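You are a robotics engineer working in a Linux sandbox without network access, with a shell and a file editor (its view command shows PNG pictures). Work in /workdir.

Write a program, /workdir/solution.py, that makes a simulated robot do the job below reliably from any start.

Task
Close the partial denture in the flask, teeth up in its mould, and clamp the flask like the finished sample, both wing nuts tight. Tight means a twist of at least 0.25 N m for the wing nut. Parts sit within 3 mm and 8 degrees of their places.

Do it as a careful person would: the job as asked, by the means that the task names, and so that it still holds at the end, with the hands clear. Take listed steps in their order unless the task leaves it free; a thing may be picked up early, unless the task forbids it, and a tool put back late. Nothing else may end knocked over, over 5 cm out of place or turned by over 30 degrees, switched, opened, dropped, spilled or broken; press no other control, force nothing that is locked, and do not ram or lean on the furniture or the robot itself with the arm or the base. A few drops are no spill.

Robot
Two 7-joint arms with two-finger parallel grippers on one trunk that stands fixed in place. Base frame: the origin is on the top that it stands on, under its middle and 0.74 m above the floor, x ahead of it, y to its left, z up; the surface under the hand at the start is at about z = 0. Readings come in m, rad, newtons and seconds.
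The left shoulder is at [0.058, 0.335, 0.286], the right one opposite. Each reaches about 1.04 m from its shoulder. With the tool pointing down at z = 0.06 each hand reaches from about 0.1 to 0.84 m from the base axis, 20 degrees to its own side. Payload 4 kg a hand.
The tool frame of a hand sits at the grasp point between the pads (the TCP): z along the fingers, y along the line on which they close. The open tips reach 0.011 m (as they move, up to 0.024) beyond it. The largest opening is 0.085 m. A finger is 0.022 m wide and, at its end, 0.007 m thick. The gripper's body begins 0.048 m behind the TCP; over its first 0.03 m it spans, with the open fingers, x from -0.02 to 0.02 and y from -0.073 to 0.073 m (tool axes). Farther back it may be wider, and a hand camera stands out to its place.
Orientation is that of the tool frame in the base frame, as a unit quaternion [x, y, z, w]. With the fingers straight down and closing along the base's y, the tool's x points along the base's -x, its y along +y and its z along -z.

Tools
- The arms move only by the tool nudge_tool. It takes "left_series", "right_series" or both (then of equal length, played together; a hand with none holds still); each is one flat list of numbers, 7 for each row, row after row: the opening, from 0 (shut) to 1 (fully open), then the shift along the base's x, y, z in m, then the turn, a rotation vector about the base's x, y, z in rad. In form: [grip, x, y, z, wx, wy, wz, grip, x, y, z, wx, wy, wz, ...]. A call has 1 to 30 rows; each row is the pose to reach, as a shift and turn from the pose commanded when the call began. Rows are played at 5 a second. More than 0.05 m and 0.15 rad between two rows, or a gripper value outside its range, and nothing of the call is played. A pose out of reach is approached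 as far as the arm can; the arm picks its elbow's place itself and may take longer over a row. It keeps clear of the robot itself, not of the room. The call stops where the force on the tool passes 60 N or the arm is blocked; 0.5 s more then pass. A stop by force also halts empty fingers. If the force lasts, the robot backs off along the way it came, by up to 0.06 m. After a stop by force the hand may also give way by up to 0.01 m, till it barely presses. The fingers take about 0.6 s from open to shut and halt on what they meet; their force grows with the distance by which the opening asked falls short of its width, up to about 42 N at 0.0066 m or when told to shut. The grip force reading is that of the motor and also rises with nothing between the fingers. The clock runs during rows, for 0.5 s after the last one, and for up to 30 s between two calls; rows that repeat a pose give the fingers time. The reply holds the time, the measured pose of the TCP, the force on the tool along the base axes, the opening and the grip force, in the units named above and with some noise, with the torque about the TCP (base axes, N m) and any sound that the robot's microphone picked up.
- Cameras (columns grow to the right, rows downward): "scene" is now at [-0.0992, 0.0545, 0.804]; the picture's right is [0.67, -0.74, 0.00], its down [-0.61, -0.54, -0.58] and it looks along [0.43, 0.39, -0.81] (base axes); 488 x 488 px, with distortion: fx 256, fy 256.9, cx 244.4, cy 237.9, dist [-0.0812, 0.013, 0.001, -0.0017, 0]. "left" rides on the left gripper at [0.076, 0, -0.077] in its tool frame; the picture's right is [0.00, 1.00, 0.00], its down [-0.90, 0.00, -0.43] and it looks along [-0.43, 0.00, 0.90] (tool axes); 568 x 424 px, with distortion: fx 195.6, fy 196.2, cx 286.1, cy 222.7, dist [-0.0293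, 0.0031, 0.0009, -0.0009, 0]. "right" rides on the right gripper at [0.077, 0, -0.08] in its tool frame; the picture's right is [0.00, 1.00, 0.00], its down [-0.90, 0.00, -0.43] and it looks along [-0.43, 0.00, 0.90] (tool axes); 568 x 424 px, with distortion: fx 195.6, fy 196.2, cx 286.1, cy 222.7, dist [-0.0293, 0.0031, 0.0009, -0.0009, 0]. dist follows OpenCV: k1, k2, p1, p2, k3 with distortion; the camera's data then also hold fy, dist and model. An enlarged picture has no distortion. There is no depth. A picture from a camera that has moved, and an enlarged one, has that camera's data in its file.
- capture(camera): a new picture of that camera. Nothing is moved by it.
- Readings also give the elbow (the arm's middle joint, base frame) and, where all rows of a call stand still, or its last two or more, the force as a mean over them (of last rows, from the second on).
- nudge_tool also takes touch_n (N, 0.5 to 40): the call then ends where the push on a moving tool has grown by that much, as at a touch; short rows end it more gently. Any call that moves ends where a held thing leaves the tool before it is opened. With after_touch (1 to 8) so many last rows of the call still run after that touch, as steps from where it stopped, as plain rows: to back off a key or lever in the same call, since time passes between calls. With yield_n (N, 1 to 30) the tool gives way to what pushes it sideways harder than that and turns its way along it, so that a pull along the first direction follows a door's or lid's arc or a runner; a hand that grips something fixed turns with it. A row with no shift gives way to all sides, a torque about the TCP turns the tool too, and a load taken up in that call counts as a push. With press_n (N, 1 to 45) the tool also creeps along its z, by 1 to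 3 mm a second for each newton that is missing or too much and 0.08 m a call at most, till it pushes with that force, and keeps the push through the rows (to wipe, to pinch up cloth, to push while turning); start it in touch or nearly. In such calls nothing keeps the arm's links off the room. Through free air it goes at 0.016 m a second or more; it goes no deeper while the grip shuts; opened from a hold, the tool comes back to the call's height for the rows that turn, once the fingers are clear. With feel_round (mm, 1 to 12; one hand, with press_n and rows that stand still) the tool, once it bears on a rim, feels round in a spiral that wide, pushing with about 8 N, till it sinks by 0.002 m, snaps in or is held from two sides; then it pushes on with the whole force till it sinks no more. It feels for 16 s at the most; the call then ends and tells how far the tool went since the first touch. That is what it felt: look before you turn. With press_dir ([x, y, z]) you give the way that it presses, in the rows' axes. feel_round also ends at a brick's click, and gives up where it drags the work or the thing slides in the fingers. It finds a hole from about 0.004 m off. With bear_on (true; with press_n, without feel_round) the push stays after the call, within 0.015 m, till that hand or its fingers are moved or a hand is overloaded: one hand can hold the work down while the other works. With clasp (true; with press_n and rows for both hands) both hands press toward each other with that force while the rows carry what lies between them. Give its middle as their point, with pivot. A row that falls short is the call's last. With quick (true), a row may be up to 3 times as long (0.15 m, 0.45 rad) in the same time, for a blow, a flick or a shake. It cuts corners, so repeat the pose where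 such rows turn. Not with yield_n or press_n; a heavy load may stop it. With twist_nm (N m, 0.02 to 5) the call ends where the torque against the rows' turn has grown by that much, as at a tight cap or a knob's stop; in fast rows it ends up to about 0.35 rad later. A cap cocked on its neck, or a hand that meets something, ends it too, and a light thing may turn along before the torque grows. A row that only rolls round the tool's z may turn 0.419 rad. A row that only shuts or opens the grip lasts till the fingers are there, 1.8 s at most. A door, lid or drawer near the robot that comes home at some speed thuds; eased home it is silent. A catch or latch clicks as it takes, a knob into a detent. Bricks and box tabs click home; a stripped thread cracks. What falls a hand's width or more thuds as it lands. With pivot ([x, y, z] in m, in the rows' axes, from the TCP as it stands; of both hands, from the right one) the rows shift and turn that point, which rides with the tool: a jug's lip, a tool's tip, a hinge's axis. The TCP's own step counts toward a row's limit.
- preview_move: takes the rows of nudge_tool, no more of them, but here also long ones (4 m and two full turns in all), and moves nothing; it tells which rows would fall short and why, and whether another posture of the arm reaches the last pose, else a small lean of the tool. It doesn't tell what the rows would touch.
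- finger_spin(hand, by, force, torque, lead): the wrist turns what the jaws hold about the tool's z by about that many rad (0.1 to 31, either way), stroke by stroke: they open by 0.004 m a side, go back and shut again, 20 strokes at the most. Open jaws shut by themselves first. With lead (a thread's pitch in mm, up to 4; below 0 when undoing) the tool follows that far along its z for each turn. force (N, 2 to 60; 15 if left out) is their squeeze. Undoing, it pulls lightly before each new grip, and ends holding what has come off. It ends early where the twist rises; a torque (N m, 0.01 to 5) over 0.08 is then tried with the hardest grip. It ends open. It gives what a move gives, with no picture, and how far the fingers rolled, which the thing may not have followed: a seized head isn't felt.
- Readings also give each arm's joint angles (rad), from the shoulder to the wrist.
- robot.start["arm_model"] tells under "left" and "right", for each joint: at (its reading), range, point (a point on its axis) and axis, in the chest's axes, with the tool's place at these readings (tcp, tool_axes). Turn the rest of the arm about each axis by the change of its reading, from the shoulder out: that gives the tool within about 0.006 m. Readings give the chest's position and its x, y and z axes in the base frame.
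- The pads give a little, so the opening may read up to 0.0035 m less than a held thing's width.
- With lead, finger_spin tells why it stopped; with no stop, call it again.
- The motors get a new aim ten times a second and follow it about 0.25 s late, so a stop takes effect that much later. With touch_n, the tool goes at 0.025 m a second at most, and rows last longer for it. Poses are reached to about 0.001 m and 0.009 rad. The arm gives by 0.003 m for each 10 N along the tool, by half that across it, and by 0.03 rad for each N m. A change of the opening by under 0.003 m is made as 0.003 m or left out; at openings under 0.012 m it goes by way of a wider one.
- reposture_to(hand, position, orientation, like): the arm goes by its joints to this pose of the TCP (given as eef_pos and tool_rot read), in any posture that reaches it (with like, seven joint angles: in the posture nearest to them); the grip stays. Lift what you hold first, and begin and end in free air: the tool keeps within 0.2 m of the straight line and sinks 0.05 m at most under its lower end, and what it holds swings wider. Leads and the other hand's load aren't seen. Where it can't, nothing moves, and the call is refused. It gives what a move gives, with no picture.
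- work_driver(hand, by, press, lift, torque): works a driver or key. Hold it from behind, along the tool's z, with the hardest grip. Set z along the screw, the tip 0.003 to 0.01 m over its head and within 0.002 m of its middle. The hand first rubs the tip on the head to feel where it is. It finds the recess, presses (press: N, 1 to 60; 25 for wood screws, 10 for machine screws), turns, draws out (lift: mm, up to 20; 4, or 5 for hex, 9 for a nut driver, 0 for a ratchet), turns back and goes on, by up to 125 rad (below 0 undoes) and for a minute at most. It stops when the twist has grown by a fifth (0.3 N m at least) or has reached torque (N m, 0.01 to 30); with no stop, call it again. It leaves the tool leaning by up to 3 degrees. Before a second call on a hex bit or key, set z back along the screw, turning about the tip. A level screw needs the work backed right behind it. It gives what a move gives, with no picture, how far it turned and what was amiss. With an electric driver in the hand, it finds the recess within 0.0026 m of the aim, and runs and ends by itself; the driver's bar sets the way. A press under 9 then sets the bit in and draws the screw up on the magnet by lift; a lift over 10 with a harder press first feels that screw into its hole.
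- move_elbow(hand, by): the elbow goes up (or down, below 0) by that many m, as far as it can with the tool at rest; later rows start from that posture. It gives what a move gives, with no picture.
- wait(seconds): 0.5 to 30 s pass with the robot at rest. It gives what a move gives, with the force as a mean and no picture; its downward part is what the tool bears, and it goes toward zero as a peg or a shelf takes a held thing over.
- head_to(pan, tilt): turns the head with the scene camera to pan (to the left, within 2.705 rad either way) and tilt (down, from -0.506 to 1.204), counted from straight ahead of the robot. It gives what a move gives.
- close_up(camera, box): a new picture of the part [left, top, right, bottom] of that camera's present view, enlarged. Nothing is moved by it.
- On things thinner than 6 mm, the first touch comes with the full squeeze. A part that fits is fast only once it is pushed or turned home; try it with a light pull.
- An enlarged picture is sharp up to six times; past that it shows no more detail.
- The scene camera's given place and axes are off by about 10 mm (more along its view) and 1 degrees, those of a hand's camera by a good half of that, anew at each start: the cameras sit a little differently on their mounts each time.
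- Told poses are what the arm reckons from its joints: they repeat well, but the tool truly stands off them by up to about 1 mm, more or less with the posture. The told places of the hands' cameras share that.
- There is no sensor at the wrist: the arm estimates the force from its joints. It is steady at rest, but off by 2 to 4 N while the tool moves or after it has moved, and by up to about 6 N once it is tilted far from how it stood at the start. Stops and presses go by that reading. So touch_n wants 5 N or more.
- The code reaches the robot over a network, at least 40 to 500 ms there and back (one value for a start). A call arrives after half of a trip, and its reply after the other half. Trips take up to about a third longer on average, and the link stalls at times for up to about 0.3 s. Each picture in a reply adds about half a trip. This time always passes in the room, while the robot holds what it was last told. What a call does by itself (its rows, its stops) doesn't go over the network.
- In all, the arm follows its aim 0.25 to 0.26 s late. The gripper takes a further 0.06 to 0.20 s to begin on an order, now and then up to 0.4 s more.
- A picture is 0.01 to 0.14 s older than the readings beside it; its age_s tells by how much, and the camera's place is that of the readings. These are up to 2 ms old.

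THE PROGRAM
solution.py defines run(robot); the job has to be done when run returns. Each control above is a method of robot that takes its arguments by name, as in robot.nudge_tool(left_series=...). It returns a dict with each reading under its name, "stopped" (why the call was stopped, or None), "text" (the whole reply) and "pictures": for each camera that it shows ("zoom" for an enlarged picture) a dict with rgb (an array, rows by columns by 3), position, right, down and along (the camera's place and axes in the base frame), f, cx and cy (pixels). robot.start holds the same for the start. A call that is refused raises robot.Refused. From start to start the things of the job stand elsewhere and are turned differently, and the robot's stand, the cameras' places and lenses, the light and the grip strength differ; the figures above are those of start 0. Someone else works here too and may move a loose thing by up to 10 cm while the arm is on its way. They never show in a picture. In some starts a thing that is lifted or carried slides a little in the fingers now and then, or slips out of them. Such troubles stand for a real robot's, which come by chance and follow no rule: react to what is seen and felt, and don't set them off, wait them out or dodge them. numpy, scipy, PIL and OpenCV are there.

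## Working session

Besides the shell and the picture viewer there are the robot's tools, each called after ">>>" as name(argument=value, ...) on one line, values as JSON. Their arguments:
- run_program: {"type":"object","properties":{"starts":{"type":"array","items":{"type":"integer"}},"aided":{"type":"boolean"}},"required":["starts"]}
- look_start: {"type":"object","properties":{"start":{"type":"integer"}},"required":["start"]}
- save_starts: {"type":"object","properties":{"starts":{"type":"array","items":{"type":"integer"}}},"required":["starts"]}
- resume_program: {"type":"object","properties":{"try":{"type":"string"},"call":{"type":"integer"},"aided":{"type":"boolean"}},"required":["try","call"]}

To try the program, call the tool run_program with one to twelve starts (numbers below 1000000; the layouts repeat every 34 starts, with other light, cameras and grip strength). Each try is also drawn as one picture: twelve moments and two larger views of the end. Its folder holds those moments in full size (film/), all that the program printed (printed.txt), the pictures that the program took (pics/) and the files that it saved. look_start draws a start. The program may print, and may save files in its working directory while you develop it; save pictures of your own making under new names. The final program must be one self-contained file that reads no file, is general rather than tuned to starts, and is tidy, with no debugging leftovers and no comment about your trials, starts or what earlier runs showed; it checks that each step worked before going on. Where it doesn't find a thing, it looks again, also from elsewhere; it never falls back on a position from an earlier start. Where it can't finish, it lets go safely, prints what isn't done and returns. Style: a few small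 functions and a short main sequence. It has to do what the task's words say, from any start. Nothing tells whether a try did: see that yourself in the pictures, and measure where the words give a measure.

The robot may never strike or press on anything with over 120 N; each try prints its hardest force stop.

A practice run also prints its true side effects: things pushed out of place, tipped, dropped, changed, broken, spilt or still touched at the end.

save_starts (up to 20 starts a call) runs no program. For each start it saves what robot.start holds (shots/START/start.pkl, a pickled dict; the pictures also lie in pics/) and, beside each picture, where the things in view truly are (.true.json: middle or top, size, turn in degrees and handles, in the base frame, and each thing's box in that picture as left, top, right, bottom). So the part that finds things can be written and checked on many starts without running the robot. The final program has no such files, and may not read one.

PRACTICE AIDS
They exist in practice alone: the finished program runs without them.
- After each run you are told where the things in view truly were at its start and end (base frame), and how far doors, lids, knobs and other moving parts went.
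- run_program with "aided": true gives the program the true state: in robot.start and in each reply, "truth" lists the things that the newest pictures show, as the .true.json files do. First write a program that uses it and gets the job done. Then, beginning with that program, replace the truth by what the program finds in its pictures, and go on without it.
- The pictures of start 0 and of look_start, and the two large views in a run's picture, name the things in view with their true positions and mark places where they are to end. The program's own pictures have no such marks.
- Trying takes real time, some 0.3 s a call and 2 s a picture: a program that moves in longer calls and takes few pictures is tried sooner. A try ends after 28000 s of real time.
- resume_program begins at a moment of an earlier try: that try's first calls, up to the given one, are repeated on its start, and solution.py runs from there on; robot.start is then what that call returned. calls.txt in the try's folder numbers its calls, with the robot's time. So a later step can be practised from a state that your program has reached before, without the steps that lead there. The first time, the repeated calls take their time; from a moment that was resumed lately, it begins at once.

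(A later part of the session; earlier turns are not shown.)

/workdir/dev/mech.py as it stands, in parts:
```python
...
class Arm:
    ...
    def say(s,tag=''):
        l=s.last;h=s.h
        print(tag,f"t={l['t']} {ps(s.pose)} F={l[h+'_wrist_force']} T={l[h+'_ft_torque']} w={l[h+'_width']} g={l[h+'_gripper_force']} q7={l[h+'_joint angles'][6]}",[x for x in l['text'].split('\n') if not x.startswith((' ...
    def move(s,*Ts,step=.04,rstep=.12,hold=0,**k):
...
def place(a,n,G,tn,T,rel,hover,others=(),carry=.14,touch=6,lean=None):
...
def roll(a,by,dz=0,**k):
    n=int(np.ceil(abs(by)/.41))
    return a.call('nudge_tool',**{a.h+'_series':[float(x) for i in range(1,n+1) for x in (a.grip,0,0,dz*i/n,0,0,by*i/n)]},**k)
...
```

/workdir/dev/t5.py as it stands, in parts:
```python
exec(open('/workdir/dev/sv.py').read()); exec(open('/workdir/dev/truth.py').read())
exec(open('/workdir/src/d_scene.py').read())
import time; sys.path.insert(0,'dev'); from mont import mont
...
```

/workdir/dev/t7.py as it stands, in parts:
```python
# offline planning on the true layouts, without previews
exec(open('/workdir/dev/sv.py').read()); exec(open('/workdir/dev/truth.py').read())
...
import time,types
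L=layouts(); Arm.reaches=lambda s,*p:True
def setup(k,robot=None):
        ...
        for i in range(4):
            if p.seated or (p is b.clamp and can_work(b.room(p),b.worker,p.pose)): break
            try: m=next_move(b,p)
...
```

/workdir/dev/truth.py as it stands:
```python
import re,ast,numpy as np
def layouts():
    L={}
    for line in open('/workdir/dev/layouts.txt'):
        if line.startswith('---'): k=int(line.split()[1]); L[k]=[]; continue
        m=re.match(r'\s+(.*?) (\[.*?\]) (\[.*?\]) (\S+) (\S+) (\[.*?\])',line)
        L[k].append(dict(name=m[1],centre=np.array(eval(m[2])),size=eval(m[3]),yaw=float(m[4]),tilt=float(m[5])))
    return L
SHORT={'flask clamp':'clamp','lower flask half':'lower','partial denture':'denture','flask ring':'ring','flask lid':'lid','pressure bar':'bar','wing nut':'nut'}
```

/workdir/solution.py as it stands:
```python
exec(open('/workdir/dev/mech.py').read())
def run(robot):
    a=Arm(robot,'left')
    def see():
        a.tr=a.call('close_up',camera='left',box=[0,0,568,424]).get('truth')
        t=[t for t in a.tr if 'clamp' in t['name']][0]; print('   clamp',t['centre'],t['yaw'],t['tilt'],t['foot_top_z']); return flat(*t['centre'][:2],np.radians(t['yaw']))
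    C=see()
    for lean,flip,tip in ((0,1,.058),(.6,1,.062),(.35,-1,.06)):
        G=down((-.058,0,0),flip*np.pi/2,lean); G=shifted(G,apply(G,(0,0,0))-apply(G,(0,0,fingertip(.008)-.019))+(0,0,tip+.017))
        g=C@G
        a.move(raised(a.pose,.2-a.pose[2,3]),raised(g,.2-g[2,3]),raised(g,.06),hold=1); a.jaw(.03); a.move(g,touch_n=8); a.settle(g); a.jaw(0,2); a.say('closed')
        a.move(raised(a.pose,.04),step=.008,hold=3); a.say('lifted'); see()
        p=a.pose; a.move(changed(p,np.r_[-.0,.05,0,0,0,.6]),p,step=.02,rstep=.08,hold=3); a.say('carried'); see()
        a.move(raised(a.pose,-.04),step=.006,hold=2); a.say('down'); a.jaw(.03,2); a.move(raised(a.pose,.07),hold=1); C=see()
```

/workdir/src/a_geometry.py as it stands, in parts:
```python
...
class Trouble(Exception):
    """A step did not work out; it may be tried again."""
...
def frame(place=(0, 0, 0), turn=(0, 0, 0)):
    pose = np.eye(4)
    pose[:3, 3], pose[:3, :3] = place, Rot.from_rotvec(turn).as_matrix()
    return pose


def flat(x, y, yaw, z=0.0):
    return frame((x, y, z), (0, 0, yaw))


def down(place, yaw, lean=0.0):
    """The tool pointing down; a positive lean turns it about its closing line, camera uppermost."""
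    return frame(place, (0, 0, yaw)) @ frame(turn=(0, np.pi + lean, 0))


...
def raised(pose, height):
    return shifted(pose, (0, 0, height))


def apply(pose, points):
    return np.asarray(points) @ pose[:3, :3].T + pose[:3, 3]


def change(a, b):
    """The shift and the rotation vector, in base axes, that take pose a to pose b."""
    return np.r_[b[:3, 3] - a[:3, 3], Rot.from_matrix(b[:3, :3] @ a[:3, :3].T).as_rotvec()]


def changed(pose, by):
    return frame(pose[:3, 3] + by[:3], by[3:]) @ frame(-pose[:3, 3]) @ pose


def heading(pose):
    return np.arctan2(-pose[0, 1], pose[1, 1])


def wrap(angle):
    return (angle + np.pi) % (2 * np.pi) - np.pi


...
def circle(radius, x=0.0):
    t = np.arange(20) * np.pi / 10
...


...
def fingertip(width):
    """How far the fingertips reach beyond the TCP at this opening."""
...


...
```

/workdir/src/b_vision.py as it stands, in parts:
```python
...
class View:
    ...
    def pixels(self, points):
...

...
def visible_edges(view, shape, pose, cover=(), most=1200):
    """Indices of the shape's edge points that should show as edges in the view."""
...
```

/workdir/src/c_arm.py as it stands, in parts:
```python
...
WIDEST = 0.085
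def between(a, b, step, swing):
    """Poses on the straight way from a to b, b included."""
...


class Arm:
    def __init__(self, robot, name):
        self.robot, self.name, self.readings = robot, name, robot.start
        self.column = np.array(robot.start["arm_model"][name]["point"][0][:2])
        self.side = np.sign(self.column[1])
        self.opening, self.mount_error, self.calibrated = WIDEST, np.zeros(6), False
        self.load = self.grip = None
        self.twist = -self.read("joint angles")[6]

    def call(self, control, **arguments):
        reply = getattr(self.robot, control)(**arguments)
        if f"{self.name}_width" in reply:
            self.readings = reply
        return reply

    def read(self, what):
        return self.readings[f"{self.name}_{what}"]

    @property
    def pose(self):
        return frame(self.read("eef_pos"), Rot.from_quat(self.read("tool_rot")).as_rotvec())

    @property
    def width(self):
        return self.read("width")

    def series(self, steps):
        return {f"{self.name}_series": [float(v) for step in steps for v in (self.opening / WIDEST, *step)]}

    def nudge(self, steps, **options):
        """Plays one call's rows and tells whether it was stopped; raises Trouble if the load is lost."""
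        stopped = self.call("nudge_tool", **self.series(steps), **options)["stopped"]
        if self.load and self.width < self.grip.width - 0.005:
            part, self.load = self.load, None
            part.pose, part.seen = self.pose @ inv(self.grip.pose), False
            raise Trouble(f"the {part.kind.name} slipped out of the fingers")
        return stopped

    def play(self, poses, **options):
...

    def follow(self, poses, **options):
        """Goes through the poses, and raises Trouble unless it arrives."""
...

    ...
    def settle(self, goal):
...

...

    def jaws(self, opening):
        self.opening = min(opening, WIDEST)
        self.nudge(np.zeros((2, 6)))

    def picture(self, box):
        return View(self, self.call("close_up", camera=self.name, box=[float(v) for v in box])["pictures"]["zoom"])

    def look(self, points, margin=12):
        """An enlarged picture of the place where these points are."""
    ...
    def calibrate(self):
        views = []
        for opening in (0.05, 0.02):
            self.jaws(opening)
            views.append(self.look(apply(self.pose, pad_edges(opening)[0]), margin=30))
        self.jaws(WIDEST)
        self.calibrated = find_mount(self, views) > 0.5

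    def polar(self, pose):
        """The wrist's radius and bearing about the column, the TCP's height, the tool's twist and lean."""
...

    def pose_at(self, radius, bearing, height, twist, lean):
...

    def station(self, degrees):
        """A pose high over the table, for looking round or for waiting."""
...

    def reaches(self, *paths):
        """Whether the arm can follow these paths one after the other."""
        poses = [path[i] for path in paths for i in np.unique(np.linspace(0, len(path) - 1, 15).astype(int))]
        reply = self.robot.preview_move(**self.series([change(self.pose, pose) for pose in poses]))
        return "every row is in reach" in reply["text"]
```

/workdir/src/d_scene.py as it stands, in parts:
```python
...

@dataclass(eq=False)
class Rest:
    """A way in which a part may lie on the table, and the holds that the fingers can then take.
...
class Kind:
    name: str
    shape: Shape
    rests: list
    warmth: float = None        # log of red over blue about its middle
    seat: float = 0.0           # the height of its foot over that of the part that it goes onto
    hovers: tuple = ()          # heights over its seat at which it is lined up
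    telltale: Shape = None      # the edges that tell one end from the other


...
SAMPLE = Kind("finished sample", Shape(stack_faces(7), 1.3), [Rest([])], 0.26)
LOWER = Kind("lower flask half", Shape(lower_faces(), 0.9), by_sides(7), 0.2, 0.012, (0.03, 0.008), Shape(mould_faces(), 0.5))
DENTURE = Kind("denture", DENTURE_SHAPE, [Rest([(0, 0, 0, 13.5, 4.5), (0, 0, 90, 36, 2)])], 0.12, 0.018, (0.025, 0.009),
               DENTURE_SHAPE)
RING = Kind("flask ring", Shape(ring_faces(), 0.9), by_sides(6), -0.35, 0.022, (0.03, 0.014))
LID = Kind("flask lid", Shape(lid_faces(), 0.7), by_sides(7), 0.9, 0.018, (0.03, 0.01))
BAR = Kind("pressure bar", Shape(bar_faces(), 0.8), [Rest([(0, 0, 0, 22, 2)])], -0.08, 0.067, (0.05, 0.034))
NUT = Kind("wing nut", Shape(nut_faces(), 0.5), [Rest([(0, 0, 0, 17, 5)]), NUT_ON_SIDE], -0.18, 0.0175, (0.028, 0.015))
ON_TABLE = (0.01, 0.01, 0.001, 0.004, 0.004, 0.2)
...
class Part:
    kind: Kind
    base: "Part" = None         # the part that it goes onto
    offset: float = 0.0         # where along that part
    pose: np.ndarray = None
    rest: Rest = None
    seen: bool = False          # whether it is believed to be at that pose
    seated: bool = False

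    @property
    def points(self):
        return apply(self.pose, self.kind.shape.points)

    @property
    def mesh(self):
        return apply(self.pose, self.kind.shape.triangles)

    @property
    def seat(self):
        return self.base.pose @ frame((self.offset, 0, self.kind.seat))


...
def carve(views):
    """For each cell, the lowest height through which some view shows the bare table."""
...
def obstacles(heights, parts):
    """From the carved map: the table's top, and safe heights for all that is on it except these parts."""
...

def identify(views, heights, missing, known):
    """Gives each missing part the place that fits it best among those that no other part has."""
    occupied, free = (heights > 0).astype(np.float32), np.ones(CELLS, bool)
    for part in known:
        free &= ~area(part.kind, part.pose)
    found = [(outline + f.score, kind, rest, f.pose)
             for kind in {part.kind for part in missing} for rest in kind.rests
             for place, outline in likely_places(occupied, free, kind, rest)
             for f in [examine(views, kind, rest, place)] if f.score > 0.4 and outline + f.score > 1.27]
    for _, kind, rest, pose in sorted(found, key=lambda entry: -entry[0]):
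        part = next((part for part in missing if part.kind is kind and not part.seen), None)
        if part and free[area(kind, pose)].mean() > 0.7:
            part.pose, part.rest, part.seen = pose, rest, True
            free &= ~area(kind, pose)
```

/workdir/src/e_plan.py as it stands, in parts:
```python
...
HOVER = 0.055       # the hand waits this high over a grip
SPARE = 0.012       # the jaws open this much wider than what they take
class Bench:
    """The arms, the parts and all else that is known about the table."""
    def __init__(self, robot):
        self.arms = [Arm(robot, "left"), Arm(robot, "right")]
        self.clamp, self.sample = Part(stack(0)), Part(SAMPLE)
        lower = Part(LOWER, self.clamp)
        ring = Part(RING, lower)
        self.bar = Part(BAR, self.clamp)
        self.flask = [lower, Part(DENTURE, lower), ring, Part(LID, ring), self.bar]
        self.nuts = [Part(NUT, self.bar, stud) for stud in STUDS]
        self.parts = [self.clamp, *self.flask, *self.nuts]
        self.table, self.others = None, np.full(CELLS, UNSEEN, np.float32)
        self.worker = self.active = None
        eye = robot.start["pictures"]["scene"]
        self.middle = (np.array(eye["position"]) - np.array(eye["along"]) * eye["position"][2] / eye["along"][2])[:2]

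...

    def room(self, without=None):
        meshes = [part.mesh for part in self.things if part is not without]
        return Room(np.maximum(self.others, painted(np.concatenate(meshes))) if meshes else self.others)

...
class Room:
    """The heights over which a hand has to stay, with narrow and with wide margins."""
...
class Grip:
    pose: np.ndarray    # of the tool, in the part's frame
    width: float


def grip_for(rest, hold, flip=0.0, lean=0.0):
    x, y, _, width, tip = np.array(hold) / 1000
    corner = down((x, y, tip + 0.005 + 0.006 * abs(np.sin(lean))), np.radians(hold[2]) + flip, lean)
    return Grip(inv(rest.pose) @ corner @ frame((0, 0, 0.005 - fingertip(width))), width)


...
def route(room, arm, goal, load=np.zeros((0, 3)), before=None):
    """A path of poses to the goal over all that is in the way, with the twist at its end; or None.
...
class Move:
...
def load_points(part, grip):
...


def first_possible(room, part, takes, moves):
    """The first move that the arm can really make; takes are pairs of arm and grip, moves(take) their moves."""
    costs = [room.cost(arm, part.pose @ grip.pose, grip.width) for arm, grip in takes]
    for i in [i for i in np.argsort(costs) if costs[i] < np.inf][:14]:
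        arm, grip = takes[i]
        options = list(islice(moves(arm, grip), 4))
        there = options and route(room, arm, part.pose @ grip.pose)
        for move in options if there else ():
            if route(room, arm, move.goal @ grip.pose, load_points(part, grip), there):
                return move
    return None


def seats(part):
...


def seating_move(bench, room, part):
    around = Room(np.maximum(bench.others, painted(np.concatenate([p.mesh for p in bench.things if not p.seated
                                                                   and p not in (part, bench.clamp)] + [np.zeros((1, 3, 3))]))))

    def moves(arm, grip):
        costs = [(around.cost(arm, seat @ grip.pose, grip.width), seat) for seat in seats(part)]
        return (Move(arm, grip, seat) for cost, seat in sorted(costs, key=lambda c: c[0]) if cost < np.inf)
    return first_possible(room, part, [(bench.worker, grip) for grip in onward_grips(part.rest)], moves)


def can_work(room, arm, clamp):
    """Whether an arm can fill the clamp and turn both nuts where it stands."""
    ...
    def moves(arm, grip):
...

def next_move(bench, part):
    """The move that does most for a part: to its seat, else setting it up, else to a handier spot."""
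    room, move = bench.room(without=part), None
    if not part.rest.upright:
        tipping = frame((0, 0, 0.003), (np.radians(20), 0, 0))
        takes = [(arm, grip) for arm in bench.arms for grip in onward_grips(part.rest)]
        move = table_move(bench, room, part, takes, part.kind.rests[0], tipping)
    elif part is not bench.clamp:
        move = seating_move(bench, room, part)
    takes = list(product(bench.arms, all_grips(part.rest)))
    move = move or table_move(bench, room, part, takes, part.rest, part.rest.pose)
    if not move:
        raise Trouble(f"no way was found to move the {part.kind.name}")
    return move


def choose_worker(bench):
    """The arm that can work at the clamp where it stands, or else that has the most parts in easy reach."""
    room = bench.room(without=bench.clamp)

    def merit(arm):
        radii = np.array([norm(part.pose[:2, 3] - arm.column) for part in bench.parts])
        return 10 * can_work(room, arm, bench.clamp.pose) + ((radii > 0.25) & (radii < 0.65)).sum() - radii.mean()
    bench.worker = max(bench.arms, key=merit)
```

```bash
cd /workdir && python - <<'E'
s=open('src/c_arm.py').read()
s=s.replace('''        stopped = self.call("nudge_tool", **self.series(steps), **options)["stopped"]
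''','''        stopped = self.call("nudge_tool", **self.series(steps), **options)["stopped"]
        halfway = self.twist + steps[-1][5] / 2
        self.twist = halfway + wrap(self.polar(self.pose)[3] - halfway)
''')
s=s.replace('''    def jaws(self, opening):''','''    def roll(self, angle, rise=0.0, rest=0, **options):
        """Turns the tool, which points down, about its own axis."""
        count = int(abs(angle) / 0.41) + 1
        shares = np.minimum(np.arange(1, count + rest + 1) / count, 1)
        return self.nudge(shares[:, None] * (0, 0, rise, 0, 0, angle), **options)

    def jaws(self, opening):''')
open('src/c_arm.py','w').write(s)
s=open('src/d_scene.py').read()
s=s.replace("    hovers: tuple = ()          # heights over its seat at which it is lined up\n","    hover: float = 0.0          # how high over its seat it is lined up\n")
for a,b in (("(0.03, 0.008)","0.008"),("(0.025, 0.009)","0.009"),("(0.03, 0.014)","0.014"),("(0.03, 0.01)","0.01"),("(0.05, 0.034)","0.034"),("(0.028, 0.015)","0.015")): s=s.replace(a,b)
s=s.replace("    seated: bool = False\n","    seated: bool = False\n    slack: float = 0.0          # of a nut on its stud: the angle still to turn until it meets the bar\n    tight: bool = False\n")
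open('src/d_scene.py','w').write(s)
s=open('src/e_plan.py').read()
s=s.replace('''    width: float


def grip_for''','''    width: float
    cost: float = 0.0


def grip_for''')
s=s.replace("0.005 - fingertip(width))), width)","0.005 - fingertip(width))), width, 0.4 * rest.holds.index(hold))")
s=s.replace("grip.pose, grip.width) for arm, grip in takes]","grip.pose, grip.width) + grip.cost for arm, grip in takes]")
s=s.replace("def first_possible(room,","def first_possible(bench, room,").replace("return first_possible(room,","return first_possible(bench, room,")
s=s.replace('''        there = options and route(room, arm, part.pose @ grip.pose)
        for move in options if there else ():
            if route(''','''        if not options:
            continue
        make_way(bench, arm)
        there = route(room, arm, part.pose @ grip.pose)
        for move in options if there else ():
            if route(''')
s=s.replace('''@dataclass
class Move:''','''def travel(bench, arm, goal):
    """Takes a hand, with what it holds, over everything to the goal."""
    room = bench.room(without=arm.load)
    load = load_points(arm.load, arm.grip) if arm.load else np.zeros((0, 3))
    found = route(room, arm, goal, load)
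    if not found:
        arm.call("move_elbow", hand=arm.name, by=0.3)
        found = route(room, arm, goal, load)
    if not found:
        raise Trouble(f"the {arm.name} arm found no way to where it was needed")
    arm.follow(found[0])


def make_way(bench, arm):
    """Sends the other arm to wait at its side, unless it is there."""
    other = next(other for other in bench.arms if other is not arm)
    if norm(change(other.pose, other.station(54))[:3]) > 0.02:
        travel(bench, other, other.station(54))


@dataclass
class Move:''')
a=s.index("    around = Room("); b=s.index("    def moves(arm, grip):\n        costs")
s=s[:a]+"    around = bench.room(without=[part, *bench.stack])\n\n"+s[b:]
s=s.replace('''    def room(self, without=None):
        meshes = [part.mesh for part in self.things if part is not without]''','''    @property
    def stack(self):
        return [self.clamp] + [part for part in self.parts if part.seated]

    def room(self, without=()):
        meshes = [part.mesh for part in self.things if part not in without]''')
s=s.replace("bench.room(without=part)","bench.room(without=[part])").replace("bench.room(without=arm.load)","bench.room(without=[arm.load])").replace("bench.room(without=bench.clamp)","bench.room(without=[bench.clamp])")
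s=s.replace("self.worker = self.active = None","self.worker = None")
open('src/e_plan.py','w').write(s)
s=open('dev/t7.py').read().replace("b.room(p)","b.room([p])").replace("L=layouts();","make_way=lambda *a:None; L=layouts();"); open('dev/t7.py','w').write(s)
E
cat > src/f_job.py <<'E'


# ---------------------------------------------------------------- looking round

STATIONS = (138, 96, 54, 12, -30, -72)
TILES = ((0, 0, 0.5, 0.5), (0.5, 0, 1, 0.5), (0, 0.35, 0.5, 0.85), (0.5, 0.35, 1, 0.85))


def look_round(bench, place, radius):
    """Pictures of the table from all the arms' stations that lie within the radius of a place."""
    views = []
    for arm in bench.arms:
        size = np.tile(arm.robot.start["pictures"][arm.name]["rgb"].shape[1::-1], 2)
        stations = [pose for pose in map(arm.station, STATIONS) if norm(pose[:2, 3] - place) < radius]
        if stations and norm(stations[0] - arm.pose) > norm(stations[-1] - arm.pose):
            stations.reverse()
        for pose in stations:
            make_way(bench, arm)
            travel(bench, arm, pose)
            if not arm.calibrated:
                arm.calibrate()
            arm.jaws(WIDEST)
            views += [arm.picture(size * tile) for tile in TILES]
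    return views


def find_missing(bench, place, radii):
    """Looks ever farther round a place until all parts are found; returns the carved map."""
    for radius in radii:
        views = look_round(bench, place, radius)
        heights, before = carve(views), bench.clamp.pose
        missing = [part for part in bench.parts + [bench.sample] if not part.seen]
        identify(views, heights, missing, [part for part in bench.things if part.seen and not part.seated])
        for part in bench.stack[1:]:
            part.pose = bench.clamp.pose @ inv(before) @ part.pose
        if all(part.seen for part in bench.parts):
            return heights
    raise Trouble("not found: " + ", ".join(part.kind.name for part in bench.parts if not part.seen))


def survey(bench):
    """Finds the parts, maps all else that is on the table and decides which arm does the work."""
    for arm in bench.arms:
        if not arm.calibrated:
            make_way(bench, next(other for other in bench.arms if other is not arm))
    heights = find_missing(bench, bench.middle, (0.62, 2, 2))
    bench.table, bench.others = obstacles(heights, bench.things)
    choose_worker(bench)


def turned(pose, angles):
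    return [changed(pose, np.array([0, 0, 0, 0, 0, angle])) for angle in angles]


def right_way_round(view, part, cover):
    """Turns a part's pose by half a turn where its two ends fit the picture better so."""
    if part.kind.telltale:
        poses = part.pose, part.pose @ HALF_TURN
        scores = [fit(view, part.kind.telltale, pose, (0.0005,) * 3 + (0.005,) * 3, cover).score for pose in poses]
        part.lead += scores[0] - scores[1]
        if part.lead < 0:
            part.pose, part.lead = poses[1], -part.lead


def locate(bench, arm, part):
    """Finds a part exactly from the hand that hovers over it."""
    view, cover = arm.look(part.points, margin=22), bench.cover(part)
    found = search(view, part.kind.shape, turned(part.pose, np.linspace(-0.24, 0.24, 7)), 0.015, ON_TABLE, cover)
    if found.score < 0.4:
        part.seen = False
        raise Trouble(f"the {part.kind.name} is not where it was")
    part.pose = found.pose
    right_way_round(view, part, cover)


def locate_base(bench, view, base, span):
    """Finds the part that another goes onto; the clamp and all that is in it follow."""
    starts = turned(base.pose, np.linspace(-8, 8, 5) * span)
    found = search(view, base.kind.shape, starts, span, ON_TABLE, bench.cover(base))
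    if found.score < 0.35:
        bench.clamp.seen = False
        raise Trouble(f"the {base.kind.name} is not where it was")
    drift = flat(*found.pose[:2, 3], heading(found.pose), found.pose[2, 3]) @ inv(
        flat(*base.pose[:2, 3], heading(base.pose), base.pose[2, 3]))
    for part in bench.stack:
        part.pose = drift @ part.pose


def look_at_seat(arm, part):
    near = norm(part.base.points - part.seat[:3, 3], axis=1) < max(0.05, part.kind.shape.points[:, 0].max() + 0.02)
    return arm.look(np.vstack([part.points, part.base.points[near]]))


# ---------------------------------------------------------------- moving the parts

def pick(bench, part, move):
    arm, grip = move.arm, move.grip
    arm.opening = min(WIDEST, grip.width + SPARE)
    travel(bench, arm, raised(part.pose @ grip.pose, HOVER))
    if not arm.calibrated:
        arm.calibrate()
    lead = part.pose
    locate(bench, arm, part)
    if abs(wrap(heading(part.pose) - heading(lead))) > 1:
        raise Trouble(f"the {part.kind.name} lies the other way round")
    tool = part.pose @ grip.pose
    arm.move(raised(tool, HOVER - 0.015))
    arm.move(tool, step=0.006, touch_n=9)
    arm.settle(tool)
    arm.jaws(0)
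    if abs(arm.width - grip.width) > 0.004:
        raise Trouble(f"the fingers did not close on the {part.kind.name}")
    arm.load, arm.grip, arm.origin = part, Grip(inv(part.pose) @ arm.pose, arm.width), part.pose
    arm.move(raised(arm.pose, 0.015), step=0.008)


def let_go(arm, rise=0.04):
    """Opens the fingers round what they hold and takes the hand straight up."""
    part, arm.load = arm.load, None
    arm.jaws(arm.grip.width + SPARE + 0.004)
    arm.move(raised(arm.pose, rise))
    return part


def set_down(bench, arm, pose):
    travel(bench, arm, raised(pose @ arm.grip.pose, 0.012))
    arm.sink(0.0135, touch=6)
    arm.load.pose = pose
    let_go(arm)


def locate_held(bench, view, arm, span):
    """Finds how a part sits in the fingers; it may have slid or swung in them."""
    part, tool = arm.load, view.tool
    slides = product((0, -0.12, 0.12, -0.25, 0.25), (0, 0.003, 0.006)) if span > 0.005 else [(0, 0)]
    starts = [tool @ frame((0, 0, 0.012 + slide), (0, swing, 0)) @ frame((0, 0, -0.012)) @ inv(arm.grip.pose)
              for swing, slide in slides]
    found = search(view, part.kind.shape, starts, span, (0.003, 0.0005, 0.002, 0.01, 0.04, 0.02), bench.cover(part),
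                   axes=tool[:3, :3])
    if found.score < 0.35:
        raise Trouble(f"the {part.kind.name} does not sit in the fingers as it should")
    part.pose, arm.grip = found.pose, Grip(inv(found.pose) @ tool, arm.grip.width)


def line_up(bench, arm, turn, span):
    """Looks at the held part and its seat in one picture; returns the tool's pose with the part seated."""
    part = arm.load
    part.pose = arm.pose @ inv(arm.grip.pose)
    view = look_at_seat(arm, part)
    locate_held(bench, view, arm, span)
    locate_base(bench, view, part.base, 1.5 * span)
    return part.seat @ turn @ arm.grip.pose


def put_in_place(bench, arm, goal):
    """Carries the held part over its seat and lowers it by sight until it bears on it."""
    part, hover = arm.load, arm.load.kind.hover
    turn = inv(part.seat) @ goal
    travel(bench, arm, raised(goal @ arm.grip.pose, 0.112 - goal[2, 3]))
    tool = line_up(bench, arm, turn, 0.008)
    arm.move(raised(tool, arm.pose[2, 3] - tool[2, 3]))
    arm.move(raised(tool, hover), step=0.006, touch_n=10)
    for _ in range(4):
        arm.settle(raised(tool, hover))
        tool = line_up(bench, arm, turn, 0.002)
        arm.settle(raised(tool, hover))
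        arm.sink(hover + 0.003)
        if arm.pose[2, 3] - tool[2, 3] < 0.0012:
            part.pose = arm.pose @ inv(arm.grip.pose)
            return
        arm.move(raised(arm.pose, tool[2, 3] + hover - arm.pose[2, 3]))
    raise Trouble(f"the {part.kind.name} does not go into its place")


def check_seated(bench, arm, part):
    view, cover = look_at_seat(arm, part), bench.cover(part)
    locate_base(bench, view, part.base, 0.003)
    found = search(view, part.kind.shape, [part.pose], 0.004, (0.003, 0.003, 0.002, 0.04, 0.04, 0.05), cover)
    part.pose, part.seen = found.pose, found.score > 0.35
    right_way_round(view, part, cover)
    off = min((np.abs(change(seat, part.pose)) for seat in seats(part)), key=lambda gap: gap[5])
    if not part.seen or (off > (0.002, 0.002, 0.0015, 0.07, 0.07, np.inf if part.kind is NUT else 0.1)).any():
        raise Trouble(f"the {part.kind.name} does not sit right")
    part.seated = True


def bring_on(bench, part):
    """Makes one move with a part: to its seat if it can, else to where that will be possible."""
    move = next_move(bench, part)
    pick(bench, part, move)
    if move.rest:
        set_down(bench, move.arm, move.goal)
        part.pose, part.rest = move.result, move.rest
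    else:
        put_in_place(bench, move.arm, move.goal)
        let_go(move.arm, 0.004 if part.kind is NUT else 0.03)
        check_seated(bench, move.arm, part)
        part.slack = THREAD


# ---------------------------------------------------------------- the nuts

PITCH = 0.00125 / (2 * np.pi)   # per radian
THREAD = 12 * np.pi             # from where the thread takes a nut down to the bar
ROUND_WINGS = 0.054
TIGHT = 0.5


def take_nut(bench, arm, nut, ahead=0.0):
    """Shuts the fingers on the hub of a nut on its stud, turned ahead of its wings by the given angle."""
    def tool():
        return nut.pose @ grip_for(nut.rest, nut.rest.holds[0]).pose

    def upright(twist):
        radius, bearing, height, _, _ = arm.polar(down(tool()[:3, 3], 0))
        return arm.pose_at(radius, bearing, height, twist, 0)

    def wings(near):
        return near + wrap(2 * (arm.polar(tool())[3] - ahead - near)) / 2

    if arm.opening != ROUND_WINGS:
        arm.jaws(ROUND_WINGS)
    if norm(arm.pose[:2, 3] - nut.pose[:2, 3]) > 0.01:
        travel(bench, arm, raised(upright(wings(0.7)), 0.03))
    else:
        arm.roll(wings(0.7) - arm.twist)
    watch_nut(bench, arm, nut)
    goal = upright(wings(arm.twist))
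    arm.move(goal, step=0.006, touch_n=10)
    arm.settle(goal)
    arm.jaws(0)
    if abs(arm.width - 0.017) > 0.003:
        raise Trouble("the fingers did not close on the nut's hub")


def watch_nut(bench, arm, nut):
    """Looks how far a nut has really turned, and where its stud is now."""
    view = look_at_seat(arm, nut)
    locate_base(bench, view, nut.base, 0.004)
    found = search(view, NUT.shape, turned(nut.pose, np.linspace(-0.6, 0.6, 9)), 0.002,
                   (0.001, 0.001, 0.001, 0.01, 0.01, 0.2), bench.cover(nut))
    if found.score < 0.3:
        raise Trouble("a nut is not to be seen on its stud")
    nut.slack += wrap(heading(found.pose) - heading(nut.pose))
    nut.pose = flat(*found.pose[:2, 3], heading(found.pose), nut.base.pose[2, 3] + 0.01 + PITCH * max(0, nut.slack))


def turn_nut(arm, nut, angle, **options):
    """Screws the gripped nut down by an angle; returns the twist that the hand then feels."""
    before = arm.twist
    arm.roll(-angle, -PITCH * angle, **options)
    angle = before - arm.twist
    nut.pose, nut.slack = nut.pose @ flat(0, 0, -angle, -PITCH * angle * (nut.slack > 0)), nut.slack - angle
    return arm.read("ft_torque")[2]


def run_down(bench, nut):
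    """One stroke that takes a free nut nearer to the bar."""
    arm = bench.worker
    take_nut(bench, arm, nut)
    turn_nut(arm, nut, min(np.pi, arm.twist + 1.7, nut.slack - 0.5), twist_nm=0.6)
    arm.jaws(ROUND_WINGS)


def tighten(bench):
    """One short stroke on the nut that is behind, so that the bar comes down level."""
    arm = bench.worker
    nut = max((nut for nut in bench.nuts if not nut.tight), key=lambda nut: nut.slack)
    take_nut(bench, arm, nut, ahead=0.38)
    twists = []
    while len(twists) < 3 and not nut.tight:
        twists.append(turn_nut(arm, nut, 0.24, rest=2))
        nut.tight = len(twists) > 1 and np.mean(twists[-2:]) > TIGHT
    arm.jaws(ROUND_WINGS)


# ---------------------------------------------------------------- the job

def free_hands(bench):
    """Puts back what a hand still holds, and takes the hands up off the work."""
    for arm in bench.arms:
        if arm.load:
            set_down(bench, arm, arm.origin)
        elif arm.pose[2, 3] < 0.16:
            arm.jaws(max(arm.opening, arm.width + SPARE))
            arm.play(between(arm.pose, raised(arm.pose, 0.05), 0.02, 1))


def repeat(bench, step, until, tries=6):
    """Repeats a step until its aim is met; after a trouble it frees the hands and looks for lost parts."""
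    troubles = 0
    for _ in range(40):
        try:
            if troubles:
                free_hands(bench)
            lost = [part for part in bench.parts if not part.seen]
            if lost and bench.worker:
                bench.clamp.kind = stack(len(bench.stack) - 1)
                find_missing(bench, lost[0].pose[:2, 3], (0.3, 0.62, 2))
                bench.clamp.kind = stack(0)
            if until():
                return
            step()
        except (Trouble, bench.worker.robot.Refused if bench.worker else Trouble) as trouble:
            troubles += 1
            print("Trouble:", trouble)
            if troubles == tries:
                raise
    raise Trouble("the work does not get on")


def do_job(bench):
    clamp = bench.clamp
    repeat(bench, lambda: survey(bench), lambda: bench.worker, tries=3)
    repeat(bench, lambda: bring_on(bench, clamp), lambda: can_work(bench.room([clamp]), bench.worker, clamp.pose))
    for part in bench.flask:
        repeat(bench, lambda: bring_on(bench, part), lambda: part.seated)
    for nut in bench.nuts:
        repeat(bench, lambda: bring_on(bench, nut), lambda: nut.seated)
        repeat(bench, lambda: run_down(bench, nut), lambda: nut.slack < 0.8)
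    repeat(bench, lambda: tighten(bench), lambda: all(nut.tight for nut in bench.nuts))


def run(robot):
    bench = Bench(robot)
    try:
        do_job(bench)
        print("The denture is closed in the flask, and both wing nuts are tight.")
    except (Trouble, robot.Refused) as trouble:
        undone = [f"the {part.kind.name} is not in its place" for part in bench.parts[1:] if not part.seated]
        print(f"Stopped, as {trouble}. Not done:", "; ".join(undone or ["the wing nuts are not both tight"]))
    free_hands(bench)
E
python - <<'E'
s=open('/workdir/src/d_scene.py').read()
s=s.replace("    seated: bool = False\n","    lead: float = 0.0           # how much better that pose has fitted than the one half a turn round\n    seated: bool = False\n")
open('/workdir/src/d_scene.py','w').write(s)
E
cat > dev/tail.py <<'E'


# ======== development log
import pickle,time,traceback
np.set_printoptions(precision=1,suppress=True,linewidth=200)
LOG=open('log.txt','w'); ST=dict(t=0,truth=[],n=0,calls=0,prev=0,t0=time.time())
def log(*a): print(f"{ST['t']:6.1f}",*a,file=LOG,flush=True)
def ps(T):
    e=Rot.from_matrix(T[:3,:3]).as_euler('ZYX',degrees=True); return f"[{T[0,3]*1e3:.1f} {T[1,3]*1e3:.1f} {T[2,3]*1e3:.1f} | {e[0]:.1f} {e[1]:.1f} {e[2]:.1f}]"
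class Spy:
    def __init__(s,r): s.r=r; s.start=r.start; s.Refused=r.Refused
    def __getattr__(s,n):
        def f(**k):
            try: r=getattr(s.r,n)(**k)
            except s.r.Refused as e: log('REFUSED',n,e); raise
            ST['t']=r.get('t',ST['t']); ST['calls']+=1
            if r.get('truth'): ST['truth']=r['truth']
            txt=[x for x in r['text'].split('\n') if x and not x.startswith(('t:','left_','right_','chest','head','left joints','right joints'))]
            if n=='preview_move':
                ST['prev']+=1
                if 'every row is in reach' not in r['text']: log('    preview:',r['text'][:260].replace('\n',' '))
            elif n!='close_up' and txt: log('    reply',n,str(txt)[:300])
            return r
        return f
NAMES={}
def shape_name(sh):
    for k in (LOWER,DENTURE,RING,LID,BAR,NUT,SAMPLE):
        if k.shape is sh: return k.name
    return 'mould' if sh is LOWER.telltale else 'clamp'
def vs_truth(sh,T):
    n=shape_name(sh); P=apply(T,(sh.points.min(0)+sh.points.max(0))/2); c=[t for t in ST['truth'] if n in t['name']]
    if not c: return ''
    t=min(c,key=lambda t:norm(P-t['centre'])); return f"err {(P-t['centre'])*1e3} yaw {(np.degrees(np.arctan2(T[1,0],T[0,0]))-t['yaw']+90)%360-90:.0f} tilt {t['tilt']}"
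_search=search
def search(view,shape,starts,span,leeway,cover=(),keep=3,axes=np.eye(3)):
    f=_search(view,shape,starts,span,leeway,cover,keep,axes)
    if keep==3:
        if not hasattr(view,'n'): ST['n']+=1; view.n=ST['n']; view.im=np.clip(view.image,0,255).astype(np.uint8)[:,:,::-1].copy(); view.k=0
        col=((0,255,0),(0,0,255),(255,255,0))[view.k%3]; view.k+=1
        for q in view.pixels(apply(f.pose,shape.points[visible_edges(view,shape,f.pose,cover,500)])): cv2.circle(view.im,tuple(np.round(q*8).astype(int)),4,col,-1,cv2.LINE_AA,3)
        cv2.imwrite(f'o{view.n:03d}.jpg',view.im); log(f'  o{view.n:03d}',shape_name(shape)[-8:],f'{f.score:.2f}',ps(f.pose),vs_truth(shape,f.pose))
    return f
def wrapfn(name,after=None,before=None):
    g=globals(); f=g[name]
    def w(*a,**k):
        if before: before(*a,**k)
        r=f(*a,**k)
        if after: after(r,*a,**k)
        return r
    g[name]=w
def a_move(m,b,p):
    q=m.arm.polar(p.pose@m.grip.pose); e=m.arm.polar(m.goal@m.grip.pose)
    log('MOVE',p.kind.name,m.arm.name,'seat' if not m.rest else 'relay' if m.rest is p.rest else 'setup',f'w{m.grip.width*1e3:.0f} r{q[0]:.2f} tw{np.degrees(q[3]):.0f} lean{np.degrees(q[4]):.0f} -> r{e[0]:.2f} tw{np.degrees(e[3]):.0f}',ps(m.goal),f"(real {time.time()-ST['t0']:.0f}s, previews {ST['prev']})")
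wrapfn('next_move',a_move)
def a_ident(r,views,H,missing,known):
    log('IDENT',len(views),'views')
    for p in missing: log('   ',p.kind.name,*((ps(p.pose),vs_truth(p.kind.shape,p.pose)) if p.seen else ['MISSING']))
    ST['id']=ST.get('id',0)+1; cv2.imwrite(f"carve{ST['id']}.png",cv2.applyColorMap((np.sqrt(H/.2)*255).astype(np.uint8),cv2.COLORMAP_TURBO)[::-1,::-1])
    pickle.dump([dict(im=cv2.imencode('.jpg',np.clip(v.image,0,255).astype(np.uint8),[1,96])[1],camera=v.camera,tool=v.tool,f=v.f,centre=v.centre,width=v.width) for v in views],open(f"views{ST['id']}.pkl",'wb'))
wrapfn('identify',a_ident)
wrapfn('find_mount',lambda r,a,v:log('MOUNT',a.name,round(r,2),a.mount_error*1e3))
wrapfn('choose_worker',lambda r,b:(log('WORKER',b.worker.name),pickle.dump((b.others,b.table),open('map.pkl','wb'))))
wrapfn('right_way_round',lambda r,v,p,c:p.kind.telltale and log('     lead',p.kind.name[-7:],round(p.lead,2),vs_truth(p.kind.shape,p.pose)))
wrapfn('travel',lambda r,b,a,g:log('  at',a.name,ps(a.pose),np.degrees(a.read('joint angles')).round(),'elbow',round(a.read('elbow')[2],2)))
wrapfn('turn_nut',lambda r,a,n,x,**k:log(f'  turn {np.degrees(x):.0f} slack {np.degrees(n.slack):.0f} T {r} F',a.read('wrist_force'),'w',a.width,'tw',round(np.degrees(a.twist))))
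wrapfn('pick',lambda r,b,p,m:log('  picked w',m.arm.grip.width))
_sink=Arm.sink
def sink(s,d,**k):
    z=s.pose[2,3]; r=_sink(s,d,**k); log(f'  sank {(z-s.pose[2,3])*1e3:.1f} of {d*1e3:.1f}',r,s.read('wrist_force')); return r
Arm.sink=sink
_print=print
def print(*a,**k):
    _print(*a,**k)
    if 'file' not in k: log('PRINT',*a)
_run=run
def run(robot):
    try: _run(Spy(robot))
    except Exception: log(traceback.format_exc()); raise
    finally: log('END real',round(time.time()-ST['t0']),'calls',ST['calls'],'previews',ST['prev'])
E
cat > build.sh <<'E'
#!/bin/sh
cd /workdir; cat src/[a-z]_*.py > solution.py
if [ "$1" != final ]; then cat dev/tail.py $2 >> solution.py; fi
python -c "import ast;ast.parse(open('/workdir/solution.py').read())" && wc -l solution.py
E
chmod +x build.sh; ./build.sh dev
```

```text
1444 solution.py
```

>>> run_program(starts=[0], aided=true)

```text
start 0: the program ran to its end; ended at 10 s after 41 calls; force stops 0; side effects: none; picture: runs/023_start0/film.png
truly, at the start (base frame, m): flask clamp middle [0.429, 0.599, 0.047], turned 1.0 degrees; lower flask half middle [0.467, 0.446, 0.016], turned 173.0 degrees; partial denture middle [0.223, 0.511, 0.008], turned -144.0 degrees; flask ring middle [0.246, 0.714, 0.012], turned -63.0 degrees; flask lid middle [0.338, 0.425, 0.008], turned 58.0 degrees; pressure bar middle [0.211, 0.355, 0.005], turned 92.0 degrees; wing nut middle [0.254, 0.597, 0.009], turned 69.0 degrees; wing nut middle [0.353, 0.73, 0.009], turned 139.0 degrees; folded yellow t-shirt middle [0.352, -0.105, 0.031], turned 91.0 degrees; folded yellow t-shirt middle [0.349, -0.109, 0.01], turned 89.0 degrees; finished sample middle [0.104, 0.52, 0.049], turned 105.0 degrees
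truly, at the end (base frame, m): flask clamp middle [0.429, 0.599, 0.047], turned 1.0 degrees; lower flask half middle [0.467, 0.446, 0.016], turned 173.0 degrees; partial denture middle [0.223, 0.511, 0.008], turned -144.0 degrees; flask ring middle [0.246, 0.714, 0.012], turned -63.0 degrees; flask lid middle [0.338, 0.425, 0.008], turned 58.0 degrees; pressure bar middle [0.211, 0.355, 0.005], turned 92.0 degrees; wing nut middle [0.254, 0.597, 0.009], turned 69.0 degrees; wing nut middle [0.353, 0.73, 0.009], turned 139.0 degrees; folded yellow t-shirt middle [0.352, -0.105, 0.031], turned 91.0 degrees; folded yellow t-shirt middle [0.349, -0.109, 0.01], turned 89.0 degrees; finished sample middle [0.104, 0.52, 0.049], turned 105.0 degrees; sample sign middle [-0.011, 0.52, 0.081], turned 90.0 degrees
Trouble: the right arm found no way to where it was needed
Trouble: the right arm found no way to where it was needed
Trouble: the right arm found no way to where it was needed
Stopped, as the right arm found no way to where it was needed. Not done: the lower flask half is not in its place; the denture is not in its place; the flask ring is not in its place; the flask lid is not in its place; the pressure bar is not in its place; the wing nut is not in its place; the wing nut is not in its place
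```

```bash
cd /workdir && head -8 runs/023_start0/log.txt | cut -c1-300; wc -l src/*
```

```text
   2.6   at left [265.2 612.8 330.0 | 144.1 0.1 180.0] [-32.   6.  25.  97.  -2.  78. -87.] elbow 0.7
   2.6     preview: right hand would fall short: row 12, 13, 14, 15 (row 12: joint 6, 7 at its end (1 is at the shoulder); short by 0.011 m and 0.017 rad; another posture of the arm reaches the last pose)
   2.6     preview: right hand would fall short: row 8, 9, 10, 11, 12, 13, 14, 15 (row 8: joint 6, 7 at its end (1 is at the shoulder); short by 0.019 m and 0.367 rad; another posture of the arm reaches the last pose)
   2.6     preview: right hand would fall short: row 14, 15 (row 14: joint 6, 7 at its end (1 is at the shoulder); short by 0.012 m and 0.227 rad; another posture of the arm reaches the last pose)
   2.6     preview: right hand would fall short: row 7, 8, 9, 10, 11, 12, 13, 14, 15 (row 7: joint 6, 7 at its end (1 is at the shoulder); short by 0.003 m and 0.14 rad; another posture of the arm reaches the last pose)
   2.6     preview: right hand would fall short: row 8, 9, 10, 11, 12, 13, 14, 15 (row 8: joint 6, 7 at its end (1 is at the shoulder); short by 0.068 m and 0.244 rad; another posture of the arm reaches the last pose)
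   2.6     preview: right hand would fall short: row 7, 8, 9, 10, 11, 12, 13, 14, 15 (row 7: joint 6, 7 at its end (1 is at the shoulder); short by 0.003 m and 0.14 rad; another posture of the arm reaches the last pose)
   4.2     reply move_elbow ['right hand out of reach, approached as far as the arm can: row 1']
  229 src/a_geometry.py
  171 src/b_vision.py
  138 src/c_arm.py
  236 src/d_scene.py
  259 src/e_plan.py
  332 src/f_job.py
 1365 total
```

```bash
cd /workdir && sed -i 's/self.twist = -self.read("joint angles")\[6\]/self.twist = -self.side * self.read("joint angles")[6]/' src/c_arm.py && ./build.sh dev
```

```text
1444 solution.py
```

>>> run_program(starts=[0], aided=true)

```text
start 0: the program ran to its end; ended at 10 s after 41 calls; force stops 0; side effects: none; picture: runs/024_start0/film.png
truly, at the start (base frame, m): flask clamp middle [0.429, 0.599, 0.047], turned 1.0 degrees; lower flask half middle [0.467, 0.446, 0.016], turned 173.0 degrees; partial denture middle [0.223, 0.511, 0.008], turned -144.0 degrees; flask ring middle [0.246, 0.714, 0.012], turned -63.0 degrees; flask lid middle [0.338, 0.425, 0.008], turned 58.0 degrees; pressure bar middle [0.211, 0.355, 0.005], turned 92.0 degrees; wing nut middle [0.254, 0.597, 0.009], turned 69.0 degrees; wing nut middle [0.353, 0.73, 0.009], turned 139.0 degrees; folded yellow t-shirt middle [0.352, -0.105, 0.031], turned 91.0 degrees; folded yellow t-shirt middle [0.349, -0.109, 0.01], turned 89.0 degrees; finished sample middle [0.104, 0.52, 0.049], turned 105.0 degrees
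truly, at the end (base frame, m): flask clamp middle [0.429, 0.599, 0.047], turned 1.0 degrees; lower flask half middle [0.467, 0.446, 0.016], turned 173.0 degrees; partial denture middle [0.223, 0.511, 0.008], turned -144.0 degrees; flask ring middle [0.246, 0.714, 0.012], turned -63.0 degrees; flask lid middle [0.338, 0.425, 0.008], turned 58.0 degrees; pressure bar middle [0.211, 0.355, 0.005], turned 92.0 degrees; wing nut middle [0.254, 0.597, 0.009], turned 69.0 degrees; wing nut middle [0.353, 0.73, 0.009], turned 139.0 degrees; folded yellow t-shirt middle [0.352, -0.105, 0.031], turned 91.0 degrees; folded yellow t-shirt middle [0.349, -0.109, 0.01], turned 89.0 degrees; finished sample middle [0.104, 0.52, 0.049], turned 105.0 degrees; sample sign middle [-0.011, 0.52, 0.081], turned 90.0 degrees
Trouble: the right arm found no way to where it was needed
Trouble: the right arm found no way to where it was needed
Trouble: the right arm found no way to where it was needed
Stopped, as the right arm found no way to where it was needed. Not done: the lower flask half is not in its place; the denture is not in its place; the flask ring is not in its place; the flask lid is not in its place; the pressure bar is not in its place; the wing nut is not in its place; the wing nut is not in its place
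```

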